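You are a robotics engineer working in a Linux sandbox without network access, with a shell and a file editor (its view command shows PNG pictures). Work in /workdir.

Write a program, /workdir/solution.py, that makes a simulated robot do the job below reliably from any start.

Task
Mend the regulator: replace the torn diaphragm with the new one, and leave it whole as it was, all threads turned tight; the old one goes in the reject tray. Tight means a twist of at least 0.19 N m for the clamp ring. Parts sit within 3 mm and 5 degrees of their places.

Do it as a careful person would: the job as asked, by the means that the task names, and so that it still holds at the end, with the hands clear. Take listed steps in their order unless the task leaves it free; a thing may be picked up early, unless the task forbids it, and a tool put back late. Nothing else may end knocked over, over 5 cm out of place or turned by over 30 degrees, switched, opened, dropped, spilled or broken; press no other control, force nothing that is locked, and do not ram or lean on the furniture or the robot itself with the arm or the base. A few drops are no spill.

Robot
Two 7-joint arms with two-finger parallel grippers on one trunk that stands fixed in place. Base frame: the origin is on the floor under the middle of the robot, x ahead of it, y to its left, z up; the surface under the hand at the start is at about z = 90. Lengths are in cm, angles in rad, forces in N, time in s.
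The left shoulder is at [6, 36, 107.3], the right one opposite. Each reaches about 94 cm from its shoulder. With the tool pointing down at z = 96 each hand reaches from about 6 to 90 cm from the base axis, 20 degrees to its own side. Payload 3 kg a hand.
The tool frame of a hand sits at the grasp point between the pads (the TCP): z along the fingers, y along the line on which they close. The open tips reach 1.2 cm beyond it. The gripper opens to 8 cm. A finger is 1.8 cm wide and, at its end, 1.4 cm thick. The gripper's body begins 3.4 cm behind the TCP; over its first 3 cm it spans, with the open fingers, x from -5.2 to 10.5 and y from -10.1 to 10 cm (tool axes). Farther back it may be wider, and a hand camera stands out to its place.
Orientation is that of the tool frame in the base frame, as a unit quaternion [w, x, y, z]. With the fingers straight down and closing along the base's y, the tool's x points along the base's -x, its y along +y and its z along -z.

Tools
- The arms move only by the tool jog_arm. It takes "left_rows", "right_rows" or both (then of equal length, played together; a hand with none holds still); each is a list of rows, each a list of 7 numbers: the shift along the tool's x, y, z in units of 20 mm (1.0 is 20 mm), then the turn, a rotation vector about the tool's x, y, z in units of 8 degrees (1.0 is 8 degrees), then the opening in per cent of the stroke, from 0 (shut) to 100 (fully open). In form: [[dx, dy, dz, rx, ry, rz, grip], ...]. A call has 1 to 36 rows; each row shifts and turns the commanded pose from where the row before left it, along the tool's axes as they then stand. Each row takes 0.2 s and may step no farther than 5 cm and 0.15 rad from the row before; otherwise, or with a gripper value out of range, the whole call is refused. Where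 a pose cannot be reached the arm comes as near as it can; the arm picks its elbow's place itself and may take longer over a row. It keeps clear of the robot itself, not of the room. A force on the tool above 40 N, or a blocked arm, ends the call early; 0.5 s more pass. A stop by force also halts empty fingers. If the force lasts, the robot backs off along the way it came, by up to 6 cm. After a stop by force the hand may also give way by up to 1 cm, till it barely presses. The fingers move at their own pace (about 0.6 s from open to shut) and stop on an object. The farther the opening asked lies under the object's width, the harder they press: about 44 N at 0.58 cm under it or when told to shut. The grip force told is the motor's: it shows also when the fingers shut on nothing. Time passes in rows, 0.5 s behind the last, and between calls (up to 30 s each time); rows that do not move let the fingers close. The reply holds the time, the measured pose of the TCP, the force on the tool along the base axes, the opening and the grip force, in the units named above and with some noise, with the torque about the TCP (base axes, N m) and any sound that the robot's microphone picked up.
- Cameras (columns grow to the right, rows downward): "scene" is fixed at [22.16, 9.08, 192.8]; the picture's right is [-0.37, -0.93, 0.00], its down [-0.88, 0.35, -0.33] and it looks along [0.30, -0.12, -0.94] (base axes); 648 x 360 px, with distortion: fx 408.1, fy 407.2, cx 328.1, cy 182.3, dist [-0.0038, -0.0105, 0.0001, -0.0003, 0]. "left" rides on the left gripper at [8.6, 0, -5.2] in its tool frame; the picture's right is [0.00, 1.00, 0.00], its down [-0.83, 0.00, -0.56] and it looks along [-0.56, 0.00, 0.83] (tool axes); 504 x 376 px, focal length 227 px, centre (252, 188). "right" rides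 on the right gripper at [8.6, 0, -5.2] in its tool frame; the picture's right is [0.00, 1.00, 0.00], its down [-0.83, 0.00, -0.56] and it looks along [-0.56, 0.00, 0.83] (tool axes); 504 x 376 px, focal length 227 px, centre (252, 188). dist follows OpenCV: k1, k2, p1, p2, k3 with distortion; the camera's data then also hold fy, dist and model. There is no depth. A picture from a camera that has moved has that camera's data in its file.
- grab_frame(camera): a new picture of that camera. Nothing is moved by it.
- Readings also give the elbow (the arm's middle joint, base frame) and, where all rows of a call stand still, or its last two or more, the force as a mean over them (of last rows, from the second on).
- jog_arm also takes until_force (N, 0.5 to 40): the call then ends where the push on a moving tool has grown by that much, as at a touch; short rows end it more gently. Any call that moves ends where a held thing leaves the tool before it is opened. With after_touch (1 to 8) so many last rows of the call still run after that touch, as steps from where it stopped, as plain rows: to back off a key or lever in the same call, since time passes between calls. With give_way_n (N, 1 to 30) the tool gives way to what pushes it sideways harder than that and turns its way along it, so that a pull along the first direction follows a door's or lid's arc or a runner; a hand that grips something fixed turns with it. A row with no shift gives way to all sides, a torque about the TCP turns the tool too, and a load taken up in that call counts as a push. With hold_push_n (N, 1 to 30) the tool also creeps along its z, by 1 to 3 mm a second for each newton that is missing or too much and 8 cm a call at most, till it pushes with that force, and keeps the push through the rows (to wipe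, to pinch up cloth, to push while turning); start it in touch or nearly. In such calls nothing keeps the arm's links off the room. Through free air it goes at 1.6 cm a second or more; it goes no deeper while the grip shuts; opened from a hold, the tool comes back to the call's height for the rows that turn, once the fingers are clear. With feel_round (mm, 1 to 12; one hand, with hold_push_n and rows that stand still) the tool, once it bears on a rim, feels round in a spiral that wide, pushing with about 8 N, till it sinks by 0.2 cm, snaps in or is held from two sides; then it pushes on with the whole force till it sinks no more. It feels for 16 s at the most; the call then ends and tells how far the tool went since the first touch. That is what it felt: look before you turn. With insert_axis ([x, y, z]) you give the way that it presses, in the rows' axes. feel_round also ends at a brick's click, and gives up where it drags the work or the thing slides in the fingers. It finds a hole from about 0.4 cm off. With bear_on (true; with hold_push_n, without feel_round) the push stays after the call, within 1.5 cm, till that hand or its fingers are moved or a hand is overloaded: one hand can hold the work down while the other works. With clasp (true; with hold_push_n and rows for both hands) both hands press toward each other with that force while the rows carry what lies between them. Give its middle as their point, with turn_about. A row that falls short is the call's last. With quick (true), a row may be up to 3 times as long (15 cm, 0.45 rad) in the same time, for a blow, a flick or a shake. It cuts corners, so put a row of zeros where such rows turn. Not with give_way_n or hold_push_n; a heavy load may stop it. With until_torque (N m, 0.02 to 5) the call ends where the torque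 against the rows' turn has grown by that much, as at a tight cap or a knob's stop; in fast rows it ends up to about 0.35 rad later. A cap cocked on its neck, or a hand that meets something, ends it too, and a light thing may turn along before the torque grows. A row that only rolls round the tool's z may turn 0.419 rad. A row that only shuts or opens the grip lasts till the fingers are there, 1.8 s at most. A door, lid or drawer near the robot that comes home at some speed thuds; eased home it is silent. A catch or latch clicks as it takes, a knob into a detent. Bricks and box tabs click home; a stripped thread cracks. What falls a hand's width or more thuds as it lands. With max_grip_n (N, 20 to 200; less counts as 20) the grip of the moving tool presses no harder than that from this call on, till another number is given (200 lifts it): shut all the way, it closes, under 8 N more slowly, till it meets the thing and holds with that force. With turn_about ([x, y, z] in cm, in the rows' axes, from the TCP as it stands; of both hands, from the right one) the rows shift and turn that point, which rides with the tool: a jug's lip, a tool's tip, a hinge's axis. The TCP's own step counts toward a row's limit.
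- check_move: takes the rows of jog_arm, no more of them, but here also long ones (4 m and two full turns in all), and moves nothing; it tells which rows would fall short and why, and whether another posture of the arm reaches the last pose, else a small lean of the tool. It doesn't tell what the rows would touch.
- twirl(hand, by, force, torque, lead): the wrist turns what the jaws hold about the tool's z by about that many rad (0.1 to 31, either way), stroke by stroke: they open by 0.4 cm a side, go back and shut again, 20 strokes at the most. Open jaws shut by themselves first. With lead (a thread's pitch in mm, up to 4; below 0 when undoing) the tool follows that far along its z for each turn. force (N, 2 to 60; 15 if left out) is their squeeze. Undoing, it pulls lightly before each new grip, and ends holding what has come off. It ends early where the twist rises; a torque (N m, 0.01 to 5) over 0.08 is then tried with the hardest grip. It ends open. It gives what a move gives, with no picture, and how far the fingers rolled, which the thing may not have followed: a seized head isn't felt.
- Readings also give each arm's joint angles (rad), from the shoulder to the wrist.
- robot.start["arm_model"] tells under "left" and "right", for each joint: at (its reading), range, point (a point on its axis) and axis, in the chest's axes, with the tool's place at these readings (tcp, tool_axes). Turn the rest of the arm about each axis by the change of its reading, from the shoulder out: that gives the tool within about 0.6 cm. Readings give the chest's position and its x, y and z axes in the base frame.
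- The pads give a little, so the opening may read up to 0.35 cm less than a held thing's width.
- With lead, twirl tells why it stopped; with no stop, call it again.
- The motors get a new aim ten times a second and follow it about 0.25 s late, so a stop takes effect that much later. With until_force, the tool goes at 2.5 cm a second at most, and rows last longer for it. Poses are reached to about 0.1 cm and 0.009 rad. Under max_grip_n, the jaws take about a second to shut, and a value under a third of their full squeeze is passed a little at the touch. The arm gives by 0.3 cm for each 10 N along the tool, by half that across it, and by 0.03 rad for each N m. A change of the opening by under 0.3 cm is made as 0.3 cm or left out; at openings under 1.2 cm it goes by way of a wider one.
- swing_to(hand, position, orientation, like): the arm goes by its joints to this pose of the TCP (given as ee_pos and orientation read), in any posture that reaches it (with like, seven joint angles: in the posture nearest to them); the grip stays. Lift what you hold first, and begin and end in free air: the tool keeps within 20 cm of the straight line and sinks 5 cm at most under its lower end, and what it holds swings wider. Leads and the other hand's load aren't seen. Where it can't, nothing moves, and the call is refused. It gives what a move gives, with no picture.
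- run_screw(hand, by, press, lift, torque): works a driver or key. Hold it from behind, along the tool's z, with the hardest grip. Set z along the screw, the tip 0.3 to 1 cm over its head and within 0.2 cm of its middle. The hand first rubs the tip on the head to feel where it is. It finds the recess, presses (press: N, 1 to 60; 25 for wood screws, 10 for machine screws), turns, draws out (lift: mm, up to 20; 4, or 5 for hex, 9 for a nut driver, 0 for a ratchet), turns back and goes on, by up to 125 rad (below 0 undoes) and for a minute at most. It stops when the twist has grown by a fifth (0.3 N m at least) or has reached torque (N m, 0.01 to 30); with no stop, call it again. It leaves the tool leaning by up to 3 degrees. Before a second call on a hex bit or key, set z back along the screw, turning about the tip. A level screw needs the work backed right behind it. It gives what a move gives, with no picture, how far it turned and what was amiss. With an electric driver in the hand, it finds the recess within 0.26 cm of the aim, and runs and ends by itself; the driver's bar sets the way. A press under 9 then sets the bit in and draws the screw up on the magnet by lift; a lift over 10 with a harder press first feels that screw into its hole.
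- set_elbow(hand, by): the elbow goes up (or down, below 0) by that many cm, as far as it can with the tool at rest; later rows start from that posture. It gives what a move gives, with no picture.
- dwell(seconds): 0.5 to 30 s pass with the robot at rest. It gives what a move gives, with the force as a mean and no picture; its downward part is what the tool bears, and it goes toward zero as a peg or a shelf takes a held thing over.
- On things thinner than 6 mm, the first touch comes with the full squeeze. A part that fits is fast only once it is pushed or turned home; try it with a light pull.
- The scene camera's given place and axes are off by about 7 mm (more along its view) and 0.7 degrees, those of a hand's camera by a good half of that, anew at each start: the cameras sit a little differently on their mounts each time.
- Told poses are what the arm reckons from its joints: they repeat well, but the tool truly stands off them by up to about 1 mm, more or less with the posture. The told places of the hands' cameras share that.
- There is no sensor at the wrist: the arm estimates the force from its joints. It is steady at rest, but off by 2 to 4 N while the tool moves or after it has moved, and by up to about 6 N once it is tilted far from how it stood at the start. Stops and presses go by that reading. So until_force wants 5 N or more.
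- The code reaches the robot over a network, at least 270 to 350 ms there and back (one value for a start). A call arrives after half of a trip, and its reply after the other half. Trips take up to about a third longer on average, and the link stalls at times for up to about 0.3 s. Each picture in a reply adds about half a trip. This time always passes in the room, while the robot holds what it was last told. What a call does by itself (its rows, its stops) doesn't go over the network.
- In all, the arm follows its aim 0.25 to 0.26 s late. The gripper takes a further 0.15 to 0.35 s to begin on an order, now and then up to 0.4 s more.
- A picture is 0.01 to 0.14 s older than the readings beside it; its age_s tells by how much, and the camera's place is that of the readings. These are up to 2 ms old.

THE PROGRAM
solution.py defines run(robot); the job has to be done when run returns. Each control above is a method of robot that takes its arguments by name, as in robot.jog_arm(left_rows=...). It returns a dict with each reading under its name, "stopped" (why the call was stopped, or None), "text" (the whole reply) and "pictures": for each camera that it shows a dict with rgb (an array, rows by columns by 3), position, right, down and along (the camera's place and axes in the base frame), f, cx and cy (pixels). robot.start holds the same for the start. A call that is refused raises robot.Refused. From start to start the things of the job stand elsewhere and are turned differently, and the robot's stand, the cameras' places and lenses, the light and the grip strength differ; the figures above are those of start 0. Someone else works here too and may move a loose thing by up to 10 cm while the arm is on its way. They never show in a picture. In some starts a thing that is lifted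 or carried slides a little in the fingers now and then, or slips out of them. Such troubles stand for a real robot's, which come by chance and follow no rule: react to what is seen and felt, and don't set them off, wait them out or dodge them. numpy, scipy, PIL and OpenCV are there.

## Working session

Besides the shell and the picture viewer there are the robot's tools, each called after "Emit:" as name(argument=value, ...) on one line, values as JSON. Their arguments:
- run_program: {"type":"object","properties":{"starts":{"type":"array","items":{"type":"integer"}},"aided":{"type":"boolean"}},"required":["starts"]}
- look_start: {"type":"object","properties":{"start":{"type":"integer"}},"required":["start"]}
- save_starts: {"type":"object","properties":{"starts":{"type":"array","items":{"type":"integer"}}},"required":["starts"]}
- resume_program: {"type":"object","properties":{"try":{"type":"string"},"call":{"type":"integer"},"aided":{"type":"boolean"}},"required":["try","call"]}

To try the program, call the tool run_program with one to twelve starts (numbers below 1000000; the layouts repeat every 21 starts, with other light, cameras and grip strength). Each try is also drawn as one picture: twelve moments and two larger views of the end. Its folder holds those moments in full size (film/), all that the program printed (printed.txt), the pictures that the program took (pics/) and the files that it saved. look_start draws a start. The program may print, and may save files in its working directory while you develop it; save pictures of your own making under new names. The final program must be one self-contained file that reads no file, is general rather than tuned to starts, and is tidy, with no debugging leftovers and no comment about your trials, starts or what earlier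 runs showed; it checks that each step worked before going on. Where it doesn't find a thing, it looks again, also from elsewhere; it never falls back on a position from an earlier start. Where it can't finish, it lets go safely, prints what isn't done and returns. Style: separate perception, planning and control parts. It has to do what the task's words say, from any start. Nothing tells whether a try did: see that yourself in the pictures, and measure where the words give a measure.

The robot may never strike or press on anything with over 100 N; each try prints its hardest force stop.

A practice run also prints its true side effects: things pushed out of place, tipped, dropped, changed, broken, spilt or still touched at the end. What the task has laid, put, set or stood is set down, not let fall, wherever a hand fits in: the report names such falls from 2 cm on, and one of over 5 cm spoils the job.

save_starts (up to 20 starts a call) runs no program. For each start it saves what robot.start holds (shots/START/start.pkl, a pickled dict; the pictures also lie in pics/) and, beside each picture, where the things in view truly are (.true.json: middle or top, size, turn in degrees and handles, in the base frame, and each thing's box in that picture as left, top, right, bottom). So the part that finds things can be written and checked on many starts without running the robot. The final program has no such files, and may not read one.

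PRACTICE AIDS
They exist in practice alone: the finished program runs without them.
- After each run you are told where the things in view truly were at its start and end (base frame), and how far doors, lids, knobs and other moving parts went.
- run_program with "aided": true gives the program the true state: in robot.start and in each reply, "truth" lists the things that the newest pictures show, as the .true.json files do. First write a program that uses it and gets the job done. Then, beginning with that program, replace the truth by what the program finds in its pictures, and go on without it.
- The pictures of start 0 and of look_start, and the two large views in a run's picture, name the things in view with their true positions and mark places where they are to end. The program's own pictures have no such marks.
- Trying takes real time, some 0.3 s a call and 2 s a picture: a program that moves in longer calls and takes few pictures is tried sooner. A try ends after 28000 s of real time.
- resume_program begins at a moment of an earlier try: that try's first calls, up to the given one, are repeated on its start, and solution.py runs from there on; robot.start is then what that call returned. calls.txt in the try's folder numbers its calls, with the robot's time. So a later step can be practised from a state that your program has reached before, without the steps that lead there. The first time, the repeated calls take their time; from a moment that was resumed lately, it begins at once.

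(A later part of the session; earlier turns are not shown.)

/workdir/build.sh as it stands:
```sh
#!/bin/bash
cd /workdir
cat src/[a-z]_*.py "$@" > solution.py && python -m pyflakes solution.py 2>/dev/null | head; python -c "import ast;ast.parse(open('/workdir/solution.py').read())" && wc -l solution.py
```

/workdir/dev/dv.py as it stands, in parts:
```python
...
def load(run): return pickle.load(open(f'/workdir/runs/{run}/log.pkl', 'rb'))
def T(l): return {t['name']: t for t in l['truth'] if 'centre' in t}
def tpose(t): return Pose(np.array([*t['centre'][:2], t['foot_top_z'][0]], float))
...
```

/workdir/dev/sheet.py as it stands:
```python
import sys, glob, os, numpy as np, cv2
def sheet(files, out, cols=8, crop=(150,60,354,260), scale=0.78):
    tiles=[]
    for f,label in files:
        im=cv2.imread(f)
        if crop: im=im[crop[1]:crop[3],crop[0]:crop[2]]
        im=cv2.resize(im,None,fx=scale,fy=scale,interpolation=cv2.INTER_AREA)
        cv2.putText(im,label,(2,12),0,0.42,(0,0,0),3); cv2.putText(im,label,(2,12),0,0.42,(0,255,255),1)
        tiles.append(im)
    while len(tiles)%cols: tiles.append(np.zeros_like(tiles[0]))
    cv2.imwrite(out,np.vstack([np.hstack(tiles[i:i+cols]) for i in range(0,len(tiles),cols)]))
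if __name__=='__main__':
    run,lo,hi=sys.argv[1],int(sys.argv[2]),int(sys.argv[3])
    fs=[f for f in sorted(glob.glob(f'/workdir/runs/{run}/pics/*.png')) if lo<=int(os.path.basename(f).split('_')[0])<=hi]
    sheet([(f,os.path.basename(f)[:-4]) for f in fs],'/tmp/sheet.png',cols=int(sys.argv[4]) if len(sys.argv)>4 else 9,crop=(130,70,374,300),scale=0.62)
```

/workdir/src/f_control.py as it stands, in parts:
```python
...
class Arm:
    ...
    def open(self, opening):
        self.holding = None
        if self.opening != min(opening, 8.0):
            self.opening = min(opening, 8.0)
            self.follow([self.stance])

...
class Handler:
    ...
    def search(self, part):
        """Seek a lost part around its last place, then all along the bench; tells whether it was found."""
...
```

Emit:
run_program(starts=[101,103,104,105,106,107,108,109,110,111,112,113])

```text
start 101: the program ran to its end; ended at 1018 s after 512 calls; force stops 0; side effects: none; picture: runs/043_start101/film.png
truly, at the start (base frame, cm): new diaphragm middle [66.8, -21.3, 90.9], turned 13.0 degrees; regulator bonnet middle [75.0, -8.0, 102.0], turned -90.0 degrees; clamp ring middle [75.0, -8.0, 98.4], turned -90.0 degrees; reject tray top [68.0, 17.0, 90.4], turned -90.0 degrees; reject tray middle [68.0, 17.0, 91.5], turned -90.0 degrees
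truly, at the end (base frame, cm): regulator bonnet middle [75.1, -8.0, 102.0], turned -90.0 degrees; clamp ring middle [75.0, -8.0, 98.4], turned -72.0 degrees; torn diaphragm middle [67.9, 16.9, 91.3], turned -150.0 degrees; reject tray top [68.0, 17.0, 90.4], turned -90.0 degrees
truly, parts that move: nitrogen bottle valve wheel turns from 0 (shut) to 180 (open) degrees: 0 at the start, 0 to 0 on the way, 0 at the end; first cupboard left door turns from 0 (shut) to 100 (open) degrees: 0 at the start, 0 to 0 on the way, 0 at the end; height gauge slider slides from 0 (shut) to 129 (open) mm: 0 at the start, 0 to 0 on the way, 0 at the end
The regulator is mended.

start 103: the program ran to its end; ended at 1015 s after 507 calls; force stops 0; side effects: none; picture: runs/043_start103/film.png
truly, at the start (base frame, cm): new diaphragm middle [70.5, -23.5, 90.9], turned -97.0 degrees; regulator bonnet middle [70.0, -3.0, 102.0], turned -90.0 degrees; clamp ring middle [70.0, -3.0, 98.4], turned -90.0 degrees; reject tray top [63.0, 22.0, 90.4], turned -90.0 degrees; reject tray middle [63.0, 22.0, 91.5], turned -90.0 degrees; cylinder piston middle [81.0, 34.0, 91.5], turned -90.0 degrees; brass test block middle [80.0, 45.0, 91.8], turned -110.0 degrees; height gauge slider middle [105.1, 30.0, 112.7], slid to 0.0 (shut 0.0, open 12.9)
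truly, at the end (base frame, cm): regulator bonnet middle [70.0, -3.0, 102.0], turned -90.0 degrees; clamp ring middle [70.0, -3.0, 98.4], turned 17.0 degrees; torn diaphragm middle [63.0, 22.0, 91.3], turned -150.0 degrees; reject tray top [63.0, 22.0, 90.4], turned -90.0 degrees; reject tray middle [63.0, 22.0, 91.5], turned -90.0 degrees
truly, parts that move: height gauge slider slides from 0 (shut) to 129 (open) mm: 0 at the start, 0 to 0 on the way, 0 at the end; first cupboard right door turns from 0 (shut) to 100 (open) degrees: 0 at the start, 0 to 0 on the way, 0 at the end; first cupboard left door turns from 0 (shut) to 100 (open) degrees: 0 at the start, 0 to 0 on the way, 0 at the end
Trying again: the part slipped out of the jaws.
The regulator is mended.

start 104: the program ran to its end; ended at 952 s after 491 calls; force stops 0; side effects: none; picture: runs/043_start104/film.png
truly, at the start (base frame, cm): new diaphragm middle [62.6, -24.6, 90.9], turned 150.0 degrees; regulator bonnet middle [70.0, -3.0, 102.0], turned -90.0 degrees; clamp ring middle [70.0, -3.0, 98.4], turned -90.0 degrees; reject tray top [63.0, 22.0, 90.4], turned -90.0 degrees; reject tray middle [63.0, 22.0, 91.5], turned -90.0 degrees
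truly, at the end (base frame, cm): regulator bonnet middle [70.0, -3.0, 102.0], turned -89.0 degrees; clamp ring middle [70.0, -3.0, 98.4], turned -43.0 degrees; torn diaphragm middle [62.9, 21.8, 91.3], turned -150.0 degrees; reject tray top [63.0, 22.0, 90.4], turned -90.0 degrees; reject tray middle [63.0, 22.0, 91.5], turned -90.0 degrees
truly, parts that move: nitrogen bottle valve wheel turns from 0 (shut) to 180 (open) degrees: 0 at the start, 0 to 0 on the way, 0 at the end; first cupboard right door turns from 0 (shut) to 100 (open) degrees: 0 at the start, 0 to 0 on the way, 0 at the end; first cupboard left door turns from 0 (shut) to 100 (open) degrees: 0 at the start, 0 to 0 on the way, 0 at the end; height gauge slider slides from 0 (shut) to 129 (open) mm: 0 at the start, 0 to 0 on the way, 0 at the end
Trying again: the part slipped out of the jaws.
The regulator is mended.

start 105: the program ran to its end; ended at 1133 s after 562 calls; force stops 0; side effects: none; picture: runs/043_start105/film.png
truly, at the start (base frame, cm): new diaphragm middle [50.9, -16.9, 90.9], turned 58.0 degrees; regulator bonnet middle [60.0, -3.0, 102.0], turned -90.0 degrees; clamp ring middle [60.0, -3.0, 98.4], turned -90.0 degrees; reject tray top [53.0, 22.0, 90.4], turned -90.0 degrees; leaflet middle [81.6, -27.4, 103.3], turned -97.0 degrees; reject tray middle [53.0, 22.0, 91.5], turned -90.0 degrees; height gauge slider middle [95.1, 30.0, 112.7], slid to 0.0 (shut 0.0, open 12.9); cylinder piston middle [71.0, 34.0, 91.5], turned -90.0 degrees
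truly, at the end (base frame, cm): regulator bonnet middle [60.0, -2.9, 102.0], turned -70.0 degrees; clamp ring middle [60.0, -3.0, 98.4], turned 17.0 degrees; torn diaphragm middle [52.9, 21.8, 91.3], turned -142.0 degrees; reject tray top [53.0, 22.0, 90.4], turned -90.0 degrees; reject tray middle [53.0, 22.0, 91.5], turned -90.0 degrees; brass test block middle [70.0, 45.0, 91.8], turned -110.0 degrees; cylinder piston middle [71.0, 34.0, 91.5], turned -90.0 degrees
truly, parts that move: height gauge slider slides from 0 (shut) to 129 (open) mm: 0 at the start, 0 to 0 on the way, 0 at the end; first cupboard right door turns from 0 (shut) to 100 (open) degrees: 0 at the start, 0 to 0 on the way, 0 at the end; first cupboard left door turns from 0 (shut) to 100 (open) degrees: 0 at the start, 0 to 0 on the way, 0 at the end
The regulator is mended.

start 106: the program ran to its end; ended at 984 s after 467 calls; force stops 0; side effects: none; picture: runs/043_start106/film.png
truly, at the start (base frame, cm): new diaphragm middle [50.6, -19.1, 90.9], turned -43.0 degrees; regulator bonnet middle [60.0, -3.0, 102.0], turned -90.0 degrees; clamp ring middle [60.0, -3.0, 98.4], turned -90.0 degrees; reject tray top [53.0, 22.0, 90.4], turned -90.0 degrees; leaflet middle [78.6, -14.7, 103.3], turned -103.0 degrees; reject tray middle [53.0, 22.0, 91.5], turned -90.0 degrees; height gauge slider middle [95.1, 30.0, 112.7], slid to 0.0 (shut 0.0, open 12.9); cylinder piston middle [71.0, 34.0, 91.5], turned -90.0 degrees; brass test block middle [70.0, 45.0, 91.8], turned -110.0 degrees
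truly, at the end (base frame, cm): regulator bonnet middle [60.0, -3.0, 102.0], turned -89.0 degrees; clamp ring middle [60.0, -3.0, 98.4], turned -47.0 degrees; torn diaphragm middle [52.8, 21.8, 91.3], turned -100.0 degrees; reject tray top [53.0, 22.0, 90.4], turned -90.0 degrees; reject tray middle [53.0, 22.0, 91.5], turned -90.0 degrees; brass test block middle [70.0, 45.0, 91.8], turned -110.0 degrees; cylinder piston middle [71.0, 34.0, 91.5], turned -90.0 degrees
truly, parts that move: height gauge slider slides from 0 (shut) to 129 (open) mm: 0 at the start, 0 to 0 on the way, 0 at the end; first cupboard right door turns from 0 (shut) to 100 (open) degrees: 0 at the start, 0 to 0 on the way, 0 at the end; first cupboard left door turns from 0 (shut) to 100 (open) degrees: 0 at the start, 0 to 0 on the way, 0 at the end
The regulator is mended.

start 107: the program ran to its end; ended at 1142 s after 571 calls; force stops 0; side effects: none; picture: runs/043_start107/film.png
truly, at the start (base frame, cm): new diaphragm middle [64.4, -12.2, 90.9], turned 167.0 degrees; regulator bonnet middle [60.0, 2.0, 102.0], turned -90.0 degrees; clamp ring middle [60.0, 2.0, 98.4], turned -90.0 degrees; reject tray top [53.0, 27.0, 90.4], turned -90.0 degrees; reject tray middle [53.0, 27.0, 91.5], turned -90.0 degrees; leaflet middle [80.7, -23.3, 103.3], turned -91.0 degrees; cylinder piston middle [71.0, 39.0, 91.5], turned -90.0 degrees; nitrogen bottle valve wheel middle [100.0, -13.0, 130.4], turned to 0.0 degrees (shut 0.0, open 180.0); brass test block middle [70.0, 50.0, 91.8], turned -110.0 degrees
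truly, at the end (base frame, cm): regulator bonnet middle [60.0, 2.0, 102.0], turned -103.0 degrees; clamp ring middle [60.0, 2.0, 98.4], turned -7.0 degrees; torn diaphragm middle [52.9, 26.9, 91.3], turned -80.0 degrees; reject tray top [53.0, 27.0, 90.4], turned -90.0 degrees; reject tray middle [53.0, 27.0, 91.5], turned -90.0 degrees; cylinder piston middle [71.0, 39.0, 91.5], turned -90.0 degrees; brass test block middle [70.0, 50.0, 91.8], turned -110.0 degrees
truly, parts that move: nitrogen bottle valve wheel turns from 0 (shut) to 180 (open) degrees: 0 at the start, 0 to 0 on the way, 0 at the end; first cupboard right door turns from 0 (shut) to 100 (open) degrees: 0 at the start, 0 to 0 on the way, 0 at the end; height gauge slider slides from 0 (shut) to 129 (open) mm: 0 at the start, 0 to 0 on the way, 0 at the end; first cupboard left door turns from 0 (shut) to 100 (open) degrees: 0 at the start, 0 to 0 on the way, 0 at the end
Trying again: the part slipped out of the jaws.
The regulator is mended.

start 108: the program ran to its end; ended at 935 s after 460 calls; force stops 0; side effects: none; picture: runs/043_start108/film.png
truly, at the start (base frame, cm): new diaphragm middle [67.2, -16.5, 90.9], turned -177.0 degrees; regulator bonnet middle [70.0, -3.0, 102.0], turned -90.0 degrees; clamp ring middle [70.0, -3.0, 98.4], turned -90.0 degrees; reject tray top [63.0, 22.0, 90.4], turned -90.0 degrees; reject tray middle [63.0, 22.0, 91.5], turned -90.0 degrees
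truly, at the end (base frame, cm): regulator bonnet middle [70.0, -3.0, 102.0], turned -90.0 degrees; clamp ring middle [70.0, -3.0, 98.4], turned 20.0 degrees; torn diaphragm middle [63.0, 22.0, 91.3], turned -137.0 degrees; reject tray top [63.0, 22.0, 90.4], turned -90.0 degrees; reject tray middle [63.0, 22.0, 91.5], turned -90.0 degrees
truly, parts that move: nitrogen bottle valve wheel turns from 0 (shut) to 180 (open) degrees: 0 at the start, 0 to 0 on the way, 0 at the end; first cupboard right door turns from 0 (shut) to 100 (open) degrees: 0 at the start, 0 to 0 on the way, 0 at the end; first cupboard left door turns from 0 (shut) to 100 (open) degrees: 0 at the start, 0 to 0 on the way, 0 at the end; height gauge slider slides from 0 (shut) to 129 (open) mm: 0 at the start, 0 to 0 on the way, 0 at the end
The regulator is mended.

start 109: the program ran to its end; ended at 999 s after 497 calls; force stops 0; side effects: none; picture: runs/043_start109/film.png
truly, at the start (base frame, cm): new diaphragm middle [55.7, -22.3, 90.9], turned -110.0 degrees; regulator bonnet middle [70.0, -3.0, 102.0], turned -90.0 degrees; clamp ring middle [70.0, -3.0, 98.4], turned -90.0 degrees; reject tray top [63.0, 22.0, 90.4], turned -90.0 degrees; reject tray middle [63.0, 22.0, 91.5], turned -90.0 degrees
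truly, at the end (base frame, cm): regulator bonnet middle [70.1, -3.0, 102.0], turned -89.0 degrees; clamp ring middle [70.0, -3.0, 98.4], turned 17.0 degrees; torn diaphragm middle [62.9, 21.9, 91.3], turned -32.0 degrees; reject tray top [63.0, 22.0, 90.4], turned -90.0 degrees; reject tray middle [63.0, 22.0, 91.5], turned -90.0 degrees
truly, parts that move: first cupboard right door turns from 0 (shut) to 100 (open) degrees: 0 at the start, 0 to 0 on the way, 0 at the end; height gauge slider slides from 0 (shut) to 129 (open) mm: 0 at the start, 0 to 0 on the way, 0 at the end; first cupboard left door turns from 0 (shut) to 100 (open) degrees: 0 at the start, 0 to 0 on the way, 0 at the end
The regulator is mended.

start 110: the program ran to its end; ended at 986 s after 497 calls; force stops 0; side effects: none; picture: runs/043_start110/film.png
truly, at the start (base frame, cm): new diaphragm middle [66.0, -26.4, 90.9], turned -61.0 degrees; regulator bonnet middle [70.0, -8.0, 102.0], turned -90.0 degrees; clamp ring middle [70.0, -8.0, 98.4], turned -90.0 degrees; reject tray top [63.0, 17.0, 90.4], turned -90.0 degrees; reject tray middle [63.0, 17.0, 91.5], turned -90.0 degrees; cylinder piston middle [81.0, 29.0, 91.5], turned -90.0 degrees
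truly, at the end (base frame, cm): regulator bonnet middle [70.1, -8.0, 102.0], turned -90.0 degrees; clamp ring middle [70.0, -8.0, 98.4], turned -10.0 degrees; torn diaphragm middle [62.9, 16.9, 91.3], turned -139.0 degrees; reject tray top [63.0, 17.0, 90.4], turned -90.0 degrees
truly, parts that move: nitrogen bottle valve wheel turns from 0 (shut) to 180 (open) degrees: 0 at the start, 0 to 0 on the way, 0 at the end; first cupboard right door turns from 0 (shut) to 100 (open) degrees: 0 at the start, 0 to 0 on the way, 0 at the end; first cupboard left door turns from 0 (shut) to 100 (open) degrees: 0 at the start, 0 to 0 on the way, 0 at the end; height gauge slider slides from 0 (shut) to 129 (open) mm: 0 at the start, 0 to 0 on the way, 0 at the end
The regulator is mended.

start 111: the program ran to its end; ended at 951 s after 460 calls; force stops 0; side effects: none; picture: runs/043_start111/film.png
truly, at the start (base frame, cm): new diaphragm middle [52.5, -30.9, 90.9], turned 93.0 degrees; regulator bonnet middle [60.0, -3.0, 102.0], turned -90.0 degrees; clamp ring middle [60.0, -3.0, 98.4], turned -90.0 degrees; reject tray top [53.0, 22.0, 90.4], turned -90.0 degrees; reject tray middle [53.0, 22.0, 91.5], turned -90.0 degrees; leaflet middle [80.8, -20.6, 103.3], turned -94.0 degrees; cylinder piston middle [71.0, 34.0, 91.5], turned -90.0 degrees; height gauge slider middle [95.1, 30.0, 112.7], slid to 0.0 (shut 0.0, open 12.9)
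truly, at the end (base frame, cm): regulator bonnet middle [60.1, -3.0, 102.0], turned -90.0 degrees; clamp ring middle [60.0, -3.0, 98.4], turned 20.0 degrees; torn diaphragm middle [53.0, 21.9, 91.3], turned -150.0 degrees; reject tray top [53.0, 22.0, 90.4], turned -90.0 degrees; reject tray middle [53.0, 22.0, 91.5], turned -90.0 degrees; brass test block middle [70.0, 45.0, 91.8], turned -110.0 degrees; cylinder piston middle [71.0, 34.0, 91.5], turned -90.0 degrees
truly, parts that move: height gauge slider slides from 0 (shut) to 129 (open) mm: 0 at the start, 0 to 0 on the way, 0 at the end; first cupboard right door turns from 0 (shut) to 100 (open) degrees: 0 at the start, 0 to 0 on the way, 0 at the end; first cupboard left door turns from 0 (shut) to 100 (open) degrees: 0 at the start, 0 to 0 on the way, 0 at the end
The regulator is mended.

start 112: the program ran to its end; ended at 1119 s after 578 calls; force stops 0; side effects: none; picture: runs/043_start112/film.png
truly, at the start (base frame, cm): new diaphragm middle [61.7, -10.0, 90.9], turned 24.0 degrees; regulator bonnet middle [65.0, 2.0, 102.0], turned -90.0 degrees; clamp ring middle [65.0, 2.0, 98.4], turned -90.0 degrees; reject tray top [58.0, 27.0, 90.4], turned -90.0 degrees; reject tray middle [58.0, 27.0, 91.5], turned -90.0 degrees; cylinder piston middle [76.0, 39.0, 91.5], turned -90.0 degrees; height gauge slider middle [100.1, 35.0, 112.7], slid to 0.0 (shut 0.0, open 12.9)
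truly, at the end (base frame, cm): regulator bonnet middle [65.1, 2.0, 102.0], turned -91.0 degrees; clamp ring middle [65.0, 2.0, 98.4], turned -47.0 degrees; torn diaphragm middle [58.0, 26.9, 91.3], turned -150.0 degrees; reject tray top [58.0, 27.0, 90.4], turned -90.0 degrees; reject tray middle [58.0, 27.0, 91.5], turned -90.0 degrees
truly, parts that move: height gauge slider slides from 0 (shut) to 129 (open) mm: 0 at the start, 0 to 0 on the way, 0 at the end; nitrogen bottle valve wheel turns from 0 (shut) to 180 (open) degrees: 0 at the start, 0 to 0 on the way, 0 at the end; first cupboard right door turns from 0 (shut) to 100 (open) degrees: 0 at the start, 0 to 0 on the way, 0 at the end; first cupboard left door turns from 0 (shut) to 100 (open) degrees: 0 at the start, 0 to 0 on the way, 0 at the end
Trying again: the part slipped out of the jaws.
Trying again: the part slipped out of the jaws.
The regulator is mended.

start 113: the program ran to its end; ended at 934 s after 460 calls; force stops 0; side effects: none; picture: runs/043_start113/film.png
truly, at the start (base frame, cm): new diaphragm middle [64.7, -21.0, 90.9], turned 91.0 degrees; regulator bonnet middle [70.0, -3.0, 102.0], turned -90.0 degrees; clamp ring middle [70.0, -3.0, 98.4], turned -90.0 degrees; reject tray top [63.0, 22.0, 90.4], turned -90.0 degrees; reject tray middle [63.0, 22.0, 91.5], turned -90.0 degrees; leaflet middle [87.5, -31.3, 103.3], turned -103.0 degrees
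truly, at the end (base frame, cm): regulator bonnet middle [70.0, -3.0, 102.0], turned -88.0 degrees; clamp ring middle [70.0, -3.0, 98.4], turned -173.0 degrees; torn diaphragm middle [63.0, 21.9, 91.3], turned -139.0 degrees; reject tray top [63.0, 22.0, 90.4], turned -90.0 degrees; reject tray middle [63.0, 22.0, 91.5], turned -90.0 degrees
truly, parts that move: nitrogen bottle valve wheel turns from 0 (shut) to 180 (open) degrees: 0 at the start, 0 to 0 on the way, 0 at the end; first cupboard right door turns from 0 (shut) to 100 (open) degrees: 0 at the start, 0 to 0 on the way, 0 at the end; first cupboard left door turns from 0 (shut) to 100 (open) degrees: 0 at the start, 0 to 0 on the way, 0 at the end; height gauge slider slides from 0 (shut) to 129 (open) mm: 0 at the start, 0 to 0 on the way, 0 at the end
The regulator is mended.
```

```bash
cd /workdir/dev; cmp ../solution.py /tmp/solution_043.py && echo same; python - <<'E'
from sheet import *
for name,ss in (('a',(105,107)),('b',(112,103)),('c',(101,104,109,110))):
    rows=[]
    for s in ss:
        fs=sorted(glob.glob(f'/workdir/runs/043_start{s}/pics/*.png'))
        fs=[f for f in fs if int(os.path.basename(f)[:3])>205][2:]
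        rows+=[(f,f'{s} '+os.path.basename(f)[:5]) for f in fs]
    print(name,len(rows))
    sheet(rows,f'/tmp/sheet{name}.png',cols=14,crop=(130,70,374,300),scale=0.42)
E
```

```text
same
a 111
b 102
c 152
```

View /tmp/sheeta.png

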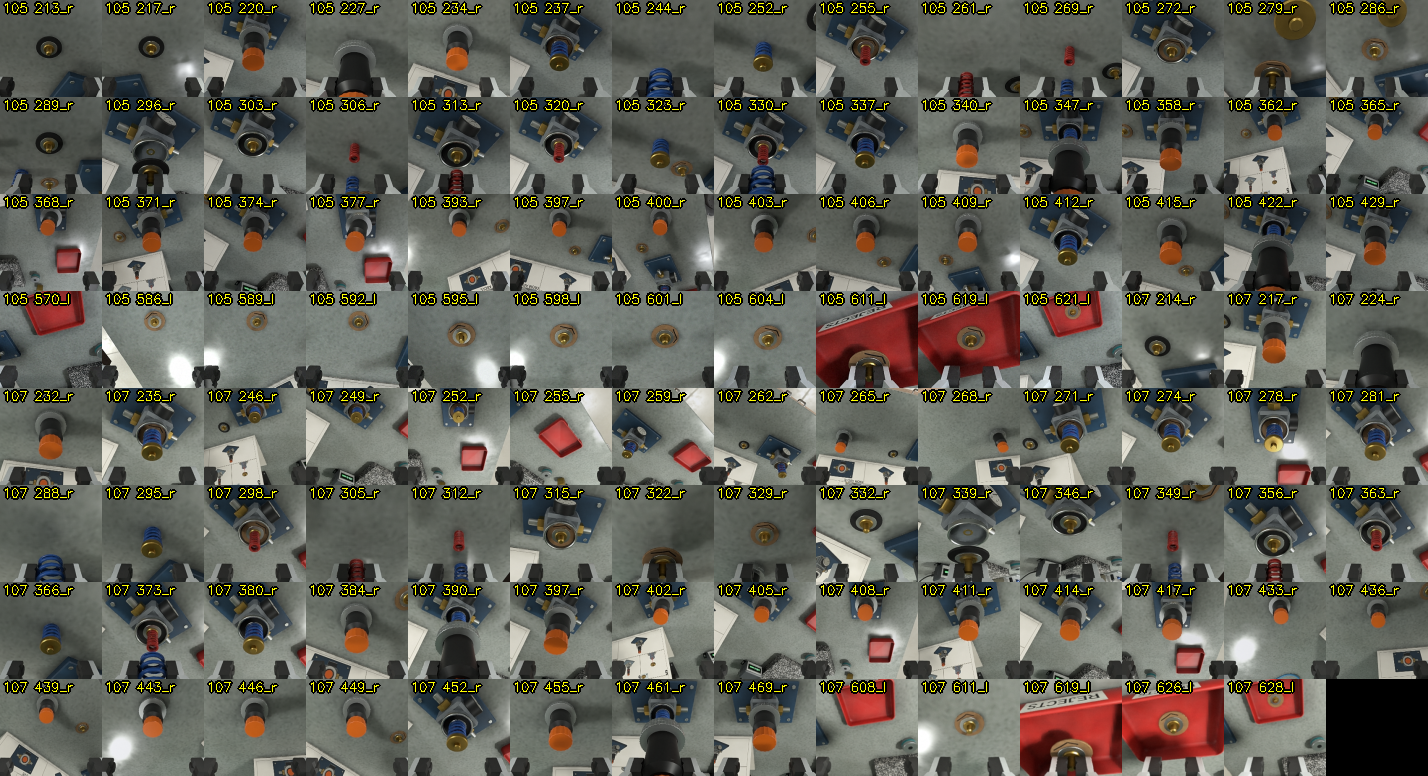

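```bash
cd /workdir/dev; python - <<'E'
from sheet import *
g=lambda s,n:(glob.glob(f'/workdir/runs/043_start{s}/pics/{n:03d}_*.png')[0],f'{s} {n}')
sheet([g(105,n) for n in (347,358,371,374,377,429)]+[g(107,n) for n in (390,397,411,414,417,469)],'/tmp/sheet.png',cols=6,crop=(170,90,334,330),scale=1.45)
E
```

```text
(no output)
```

View /tmp/sheet.png

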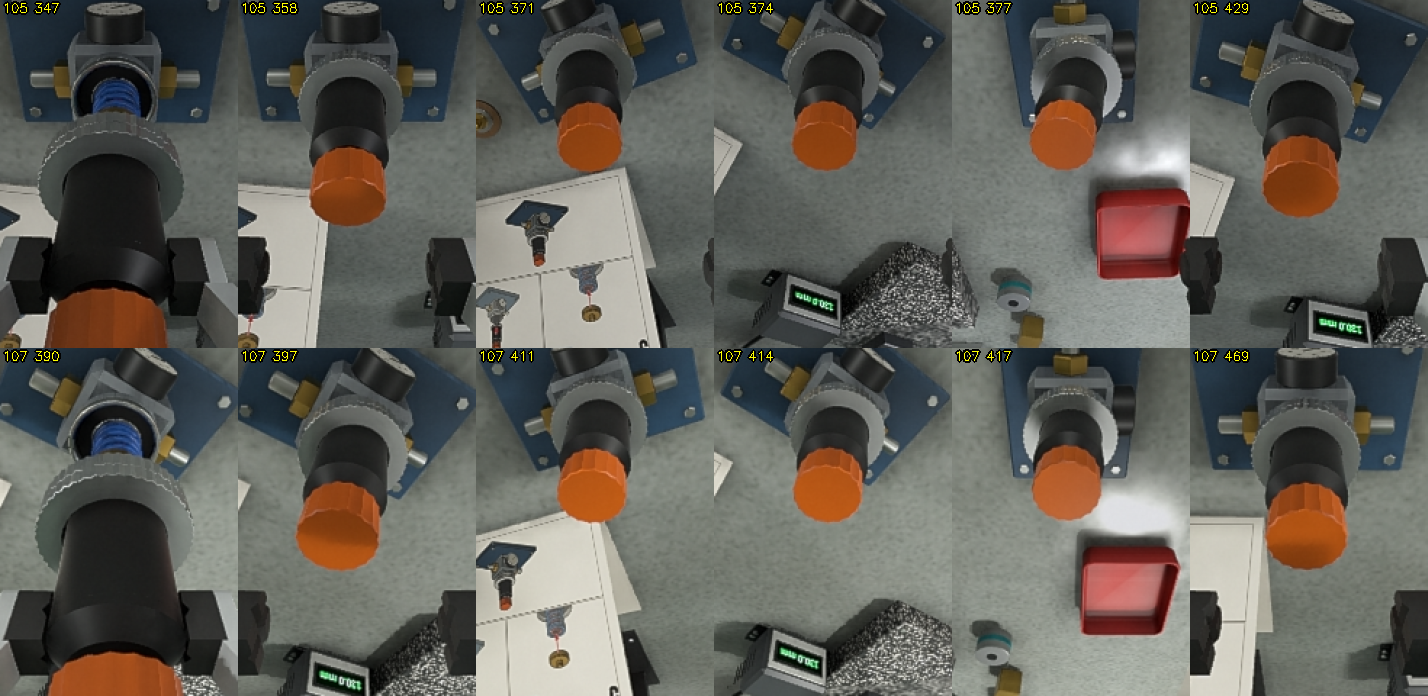

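View /tmp/sheetb.png

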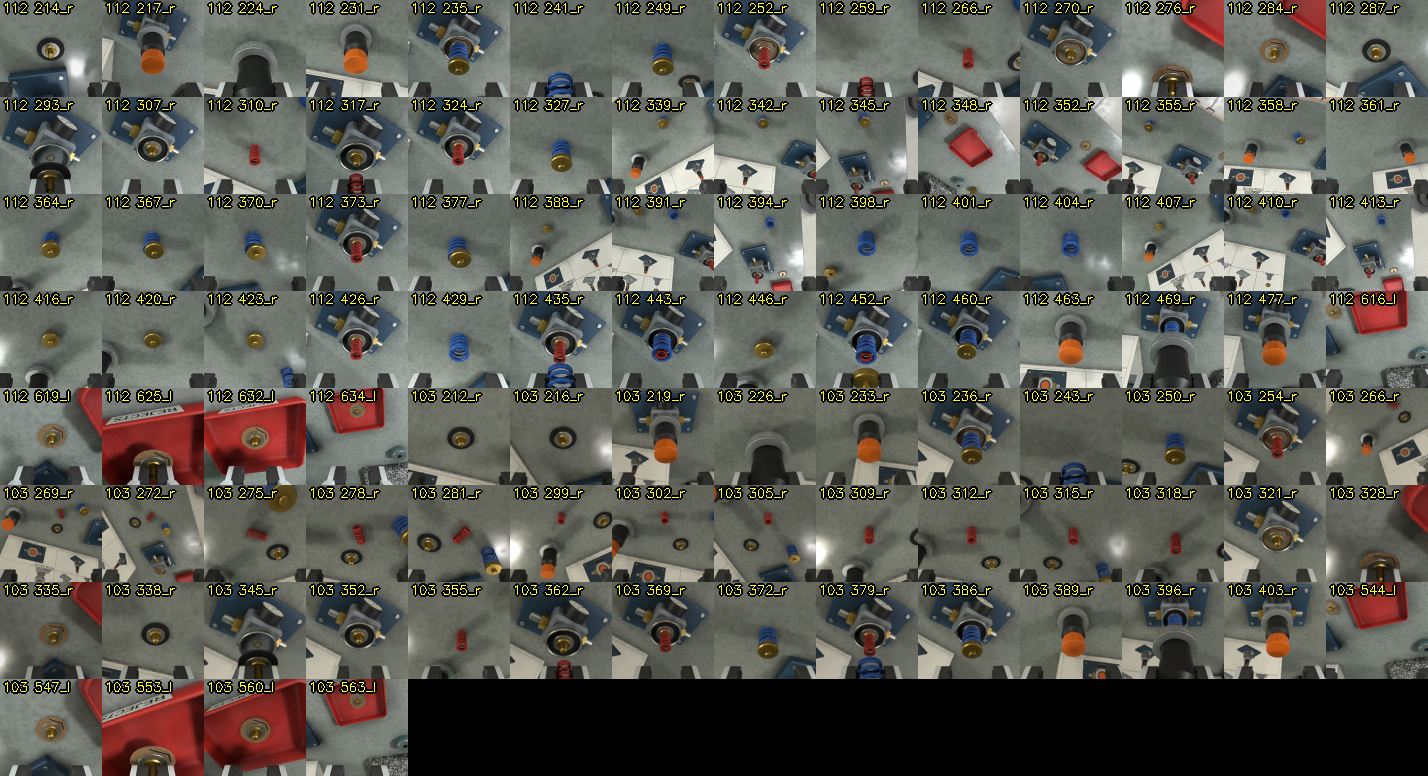

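View /tmp/sheetc.png

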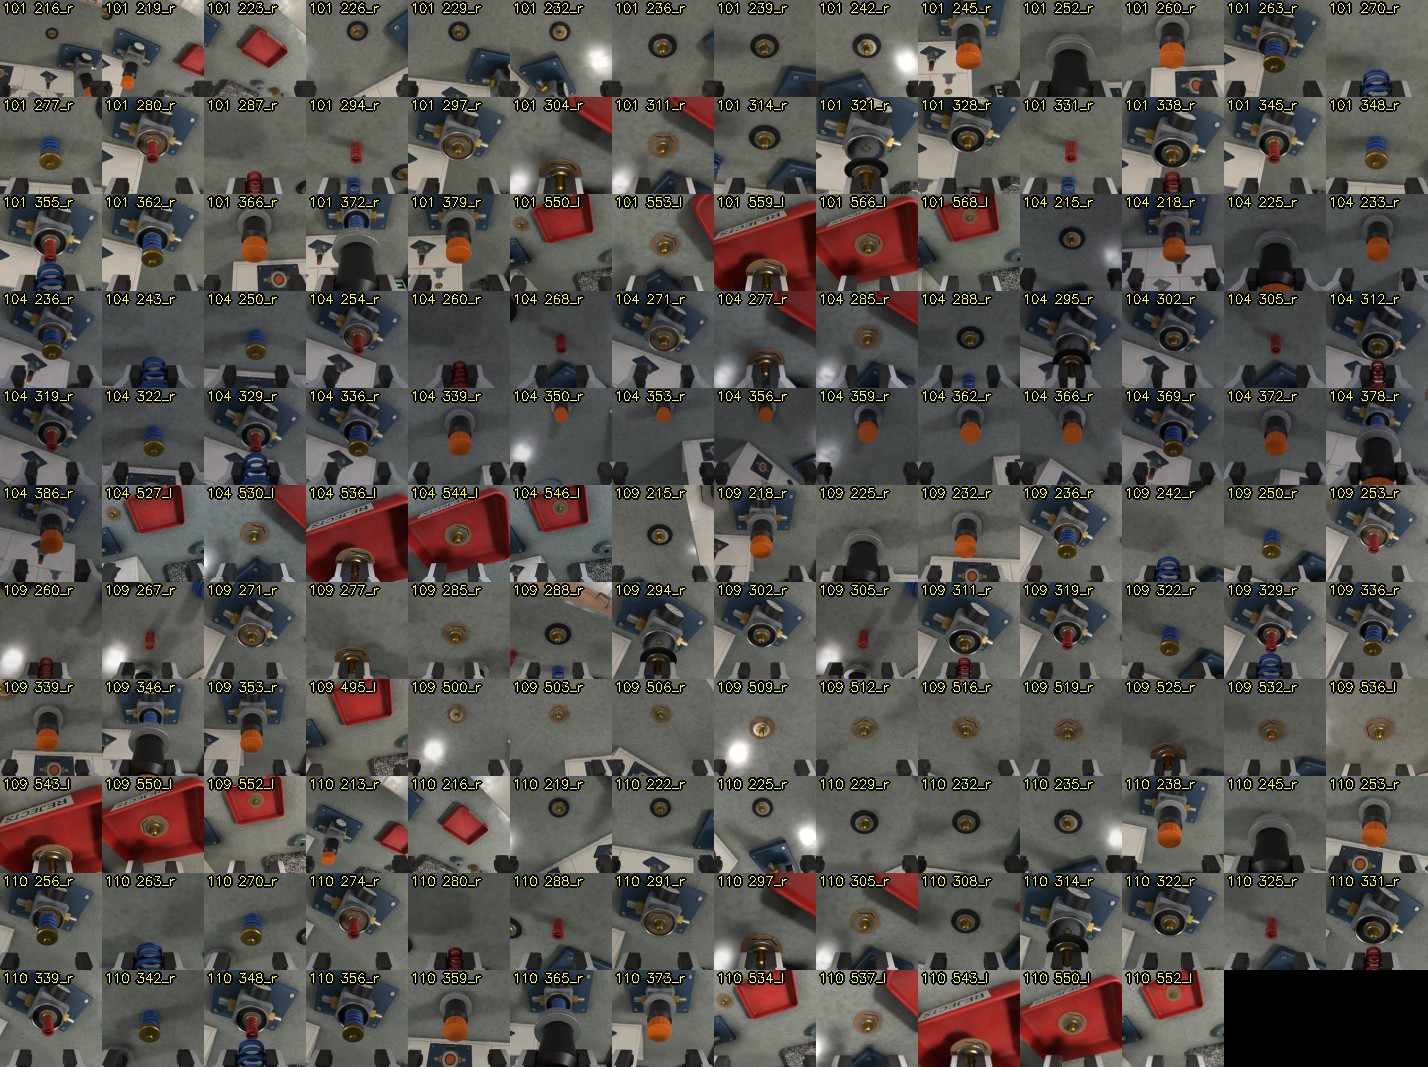

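```bash
cd /workdir/dev; cat dv.py; cat > t32.py <<'E'
from dv import *
import re, os
for run in sorted(os.listdir('../runs')):
    if run[:3] not in ('031','032','033','039','041','042') or not os.path.exists(f'../runs/{run}/log.pkl'): continue
    L=load(run); lines=open(f'../runs/{run}/trace.txt').read().split('\n')
    for i,line in enumerate(lines):
        m=re.search(r"put +\[ *([-\d.]+) +([-\d.]+) +97.8 *\] (-?\d+) (\d+)",line)
        if not m: continue
        blk=lines[i:i+40]; k=[int(re.search(r'look (\d+)',l)[1]) for l in blk if re.search(r'look (\d+)',l)]
        end=next(j for j,l in enumerate(blk) if 'observe' in l or '!!' in l)
        stops=sum('STOP' in l for l in blk[:end])
        t=T(L[k[0]]).get('regulator bonnet'); t2=T(L[k[1]]).get('regulator bonnet')
        if not t or not t2: continue
        ax=np.array(T(L[0]).get('regulator bonnet',T(L[2]).get('regulator bonnet'))['centre'][:2])
        p=tpose(t); q=tpose(t2)
        print(run[1:3]+run[9:], 'ax',ax,'aim err',np.round(np.array([float(m[1]),float(m[2])])-ax,2),'az',m[3],'t',m[4],'held foot err',np.round(p.foot[:2]-ax,2),'z%.2f'%p.foot[2],'tilt',t['tilt'],'stops',stops,'after',np.round(q.foot-[*ax,97.8],2),t2['tilt'])
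E
python t32.py
```

```text
import sys, pickle, glob, numpy as np, cv2, types
from PIL import Image
np.set_printoptions(precision=2, suppress=True, linewidth=200)
src = ''.join(open(f).read() for f in sorted(glob.glob('/workdir/src/[a-z]_*.py')))
S = types.ModuleType('S'); sys.modules['S'] = S; exec(compile(src, 'S', 'exec'), S.__dict__)
globals().update({k: v for k, v in S.__dict__.items() if not k.startswith('__')})
NAMES = {'regulator bonnet': BONNET, 'spring plate': PLATE, 'wide spring': WIDE, 'thin spring': THIN, 'torn diaphragm': TORN, 'new diaphragm': NEW}
def load(run): return pickle.load(open(f'/workdir/runs/{run}/log.pkl', 'rb'))
def T(l): return {t['name']: t for t in l['truth'] if 'centre' in t}
def tpose(t): return Pose(np.array([*t['centre'][:2], t['foot_top_z'][0]], float))
def cast_of(pic):
    c = np.median(pic['rgb'].reshape(-1, 3), axis=0); return (c / c.mean()).astype(np.float32)
def overlay(view, items, size=60, scale=4, centre=None):
    img = np.clip(view.rgb * 110, 0, 255).astype(np.uint8)
    part, pose = items[0]
    c = np.round(view.project(pose.point(np.mean([h for b in part.bodies for r, h in b.circles]))) if centre is None else centre).astype(int)
    pad = cv2.copyMakeBorder(img, 400, 400, 400, 400, cv2.BORDER_CONSTANT)
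    c = np.clip(c, -200, 700)
    crop = cv2.resize(pad[c[1] + 400 - size:c[1] + 400 + size, c[0] + 400 - size:c[0] + 400 + size], None, fx=scale, fy=scale, interpolation=cv2.INTER_CUBIC)
    for part, pose in items:
        for body, pts, px, n in outlines(view, part, pose):
            for u in px: cv2.circle(crop, tuple(np.round((u - c + size + 0.5) * scale - 0.5).astype(int)), 1, (0, 255, 0), -1)
    return crop[::-1, ::-1]
def sheet(ims, cols, out='/tmp/m.png', cell=None):
    if cell: ims = [cv2.resize(np.ascontiguousarray(i), (cell, cell), interpolation=cv2.INTER_AREA) for i in ims]
    h = max(i.shape[0] for i in ims); w = max(i.shape[1] for i in ims)
    W = np.zeros((h * ((len(ims) + cols - 1) // cols), w * cols, 3), np.uint8)
    for k, i in enumerate(ims): W[k // cols * h:k // cols * h + i.shape[0], k % cols * w:k % cols * w + i.shape[1]] = i
    Image.fromarray(W).save(out)
RUNS = ['021_start%d' % i for i in (1, 2, 3, 7, 8, 10, 11, 14)]
_C = {}
def calibrated(run):
    L = load(run); out = {}
    for side, tag in (('right', 'cal'), ('left', 'side')):
        ls = [l for l in L if l['tag'] == tag]
        if tag == 'side': ls = ls[1:5]
        cast = cast_of(L[0]['pic'] if side == 'right' else ls[0]['pic'])
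        views = [View(l['pic'], l['w'], cast, np.zeros(6)) for l in ls]
        foot = tpose(T(L[0])['regulator bonnet']).foot
        def arrange(v):
            for view in views:
                view.remount(v[2:8]); yield view, BONNET, Pose(foot + [v[0], v[1], 0])
        v, sup = fit_outlines(arrange, [1, 1, .4, .4, 1, .5, .5, .5], (25, 12, 6, 3, 2, 1.5))
        out[side] = (cast, v[2:], v[:2])
    for l in L: l['view'] = View(l['pic'], l['w'], *out[l['side']][:2]); l['axis_err'] = out[l['side']][2]
    return L
def view_of(l): return View(l['pic'], l['w'], l['cast'], l['mount'])
3163 ax [60. -3.] aim err [ 0.04 -0.02] az 0 t 0 held foot err [0. 0.] z104.90 tilt 0 stops 0 after [0. 0. 0.] 0
3164 ax [60. -3.] aim err [-0.07  0.03] az 10 t 0 held foot err [0. 0.] z104.90 tilt 0 stops 0 after [0. 0. 0.] 0
3165 ax [60.  2.] aim err [-0.04  0.02] az 10 t 0 held foot err [  1.2 -29.3] z88.80 tilt 104 stops 1 after [  1.2 -29.3  -9. ] 104
3165 ax [60.  2.] aim err [-0.04  0.02] az 10 t 0 held foot err [-0.1  0. ] z104.90 tilt 0 stops 2 after [0. 0. 0.] 0
3166 ax [70. -3.] aim err [-0.03 -0.06] az 0 t 0 held foot err [0. 0.] z104.90 tilt 0 stops 0 after [0.1 0.  0. ] 0
3167 ax [70. -3.] aim err [0.02 0.02] az 0 t 0 held foot err [0.  0.1] z104.80 tilt 0 stops 0 after [0. 0. 0.] 0
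3168 ax [70. -8.] aim err [ 0.05 -0.17] az 0 t 0 held foot err [0. 0.] z104.90 tilt 0 stops 0 after [ 0.  -0.1  0. ] 0
3169 ax [60. -3.] aim err [0. 0.] az 0 t 0 held foot err [-0.1  0. ] z104.90 tilt 0 stops 0 after [0. 0. 0.] 0
3170 ax [65.  2.] aim err [ 0.02 -0.01] az 20 t 0 held foot err [0.1 0. ] z104.80 tilt 0 stops 0 after [ -8.  -32.   -7.8] 0
3170 ax [65.  2.] aim err [ 0.02 -0.01] az 10 t 0 held foot err [0.1 0. ] z104.90 tilt 0 stops 0 after [ -8.  -32.1  -7.8] 0
3170 ax [65.  2.] aim err [ 0.02 -0.01] az 10 t 0 held foot err [-0.1  0. ] z104.80 tilt 0 stops 0 after [ -8.  -32.1  -7.8] 0
3170 ax [65.  2.] aim err [ 0.02 -0.01] az 10 t 0 held foot err [0.1 0. ] z104.90 tilt 0 stops 0 after [ -8.  -32.   -7.8] 0
3171 ax [70. -3.] aim err [-0.06  0.03] az 10 t 0 held foot err [0. 0.] z104.90 tilt 0 stops 0 after [0.1 0.  0. ] 0
3172 ax [70. -3.] aim err [-0.02 -0.05] az 0 t 0 held foot err [0. 0.] z104.80 tilt 0 stops 0 after [0. 0. 0.] 0
3174 ax [ 60. -13.] aim err [-0.03 -0.07] az 0 t 0 held foot err [0. 0.] z104.90 tilt 0 stops 0 after [ 0.  -0.1  0. ] 0
3270 ax [65.  2.] aim err [ 0.01 -0.01] az 10 t 0 held foot err [0. 0.] z104.90 tilt 0 stops 0 after [0. 0. 0.] 0
3273 ax [60. -3.] aim err [0.03 0.09] az 0 t 0 held foot err [0.  0.1] z104.90 tilt 0 stops 0 after [0.  0.1 0. ] 0
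3275 ax [60. -3.] aim err [0.03 0.02] az 20 t 0 held foot err [0.1 0. ] z104.90 tilt 0 stops 0 after [0. 0. 0.] 0
3276 ax [70. -3.] aim err [ 0.01 -0.06] az 0 t 0 held foot err [-0.1 -0.1] z105.00 tilt 0 stops 0 after [0.1 0.  0. ] 0
3277 ax [60. -3.] aim err [-0.02 -0.02] az 0 t 0 held foot err [0.1 0. ] z104.90 tilt 0 stops 0 after [0. 0. 0.] 0
3278 ax [65. -3.] aim err [-0.04 -0.04] az 0 t 0 held foot err [0. 0.] z104.90 tilt 0 stops 0 after [0. 0. 0.] 0
3279 ax [70.  7.] aim err [ 0.08 -0.04] az 10 t 15 held foot err [0.  0.1] z104.90 tilt 0 stops 0 after [0.1 0.  0. ] 0
3280 ax [75. -8.] aim err [-0.02  0.  ] az 0 t 5 held foot err [0. 0.] z105.00 tilt 0 stops 0 after [0. 0. 0.] 0
3281 ax [70. -3.] aim err [0.04 0.  ] az 0 t 0 held foot err [-0.1  0. ] z104.90 tilt 0 stops 0 after [0. 0. 0.] 0
3282 ax [70. -3.] aim err [-0.05  0.01] az 0 t 0 held foot err [-0.1  0. ] z104.80 tilt 0 stops 0 after [0. 0. 0.] 0
3283 ax [70. -3.] aim err [-0.06 -0.04] az 0 t 0 held foot err [0. 0.] z104.90 tilt 0 stops 0 after [0. 0. 0.] 0
3284 ax [60. -3.] aim err [-0.03  0.  ] az 10 t 0 held foot err [0.1 0.1] z104.90 tilt 0 stops 0 after [0.1 0.  0. ] 0
3380 ax [75. -8.] aim err [-0.01  0.  ] az 0 t 5 held foot err [0. 0.] z104.90 tilt 0 stops 0 after [0.1 0.  0. ] 0
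3385 ax [60. -3.] aim err [-0.04  0.1 ] az 0 t 0 held foot err [0.1 0. ] z104.90 tilt 0 stops 5 after [0.1 0.  0. ] 0
3386 ax [60.  2.] aim err [ 0.01 -0.05] az 10 t 0 held foot err [ 0.  -0.1] z104.90 tilt 0 stops 0 after [0. 0. 0.] 0
3388 ax [70. -3.] aim err [ 0.02 -0.04] az 0 t 0 held foot err [0. 0.] z104.90 tilt 0 stops 0 after [ 0.  -0.1  0. ] 0
3389 ax [70. -8.] aim err [0.05 0.06] az 0 t 0 held foot err [0. 0.] z104.90 tilt 0 stops 0 after [0.1 0.  0. ] 0
3967 ax [70. -3.] aim err [0.02 0.02] az 0 t 0 held foot err [-0.1  0.1] z104.80 tilt 0 stops 0 after [0. 0. 0.] 0
3987 ax [70. -3.] aim err [0.02 0.1 ] az 0 t 0 held foot err [0. 0.] z105.00 tilt 0 stops 0 after [0. 0. 0.] 0
4192 ax [70. -3.] aim err [ 0.03 -0.03] az 0 t 0 held foot err [0. 0.] z104.90 tilt 0 stops 0 after [0.1 0.  0. ] 0
4250 ax [70. -3.] aim err [ 0.03 -0.04] az 0 t 0 held foot err [0. 0.] z104.90 tilt 0 stops 0 after [0. 0. 0.] 0
4271 ax [70. -3.] aim err [-0.06  0.04] az 0 t 0 held foot err [-0.1  0. ] z104.90 tilt 0 stops 0 after [0. 0. 0.] 0
4292 ax [70. -3.] aim err [ 0.03 -0.03] az 0 t 0 held foot err [0.  0.1] z104.90 tilt 0 stops 0 after [0.  0.1 0. ] 0
```

```bash
cd /workdir; grep -n "swing_to" runs/043_start113/calls.txt; sed -n '318,332p' runs/043_start113/calls.txt | tr '\n' ';'; cat > dev/x113.py <<'E'


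def run(robot):
    r = robot.grab_frame(camera="left")
    print([(t['name'], t) for t in r['truth'] if t['name'] == 'clamp ring'])
E
./build.sh dev/x113.py
```

```text
24:24 45.3 s swing_to
144:144 306.6 s swing_to
309:309 636.9 s swing_to
439:439 893.2 s swing_to
318 652.8 s jog_arm;319 656.2 s jog_arm;320 657.8 s jog_arm;321 659.5 s jog_arm;322 661.1 s jog_arm;323 662.7 s jog_arm;324 666.2 s jog_arm;325 667.8 s jog_arm;326 669.4 s jog_arm;327 671.0 s jog_arm;328 672.7 s jog_arm;329 674.4 s jog_arm;330 675.8 s jog_arm;331 679.2 s jog_arm;332 681.4 s jog_arm;1743 solution.py
```

Emit:
resume_program(try="043_start113", call=312, aided=true)

```text
start 113: the program ran to its end; ended at 643 s after 1 calls; force stops 0; side effects: none; picture: runs/044_start113/film.png
truly, at the start (base frame, cm): new diaphragm middle [64.7, -21.0, 90.9], turned 91.0 degrees; regulator bonnet middle [70.0, -3.0, 102.0], turned -90.0 degrees; clamp ring middle [70.0, -3.0, 98.4], turned -90.0 degrees; reject tray top [63.0, 22.0, 90.4], turned -90.0 degrees; reject tray middle [63.0, 22.0, 91.5], turned -90.0 degrees; leaflet middle [87.5, -31.3, 103.3], turned -103.0 degrees
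truly, at the end (base frame, cm): regulator bonnet middle [70.0, -3.0, 102.0], turned -88.0 degrees; clamp ring middle [70.0, -3.0, 98.9], turned -170.0 degrees; torn diaphragm middle [61.0, 9.0, 90.9], turned -169.0 degrees; reject tray top [63.0, 22.0, 90.4], turned -90.0 degrees; reject tray middle [63.0, 22.0, 91.5], turned -90.0 degrees; leaflet middle [87.5, -31.3, 103.3], turned -103.0 degrees; cylinder piston middle [81.0, 34.0, 91.5], turned -90.0 degrees
truly, parts that move: nitrogen bottle valve wheel turns from 0 (shut) to 180 (open) degrees: 0 at the start, 0 to 0 on the way, 0 at the end; first cupboard right door turns from 0 (shut) to 100 (open) degrees: 0 at the start, 0 to 0 on the way, 0 at the end; first cupboard left door turns from 0 (shut) to 100 (open) degrees: 0 at the start, 0 to 0 on the way, 0 at the end
[('clamp ring', {'name': 'clamp ring', 'centre': [70.0, -3.0, 98.9], 'size': [6.0, 6.0, 1.5], 'yaw': -170.0, 'tilt': 0, 'foot_top_z': [98.1, 99.6]})]
```

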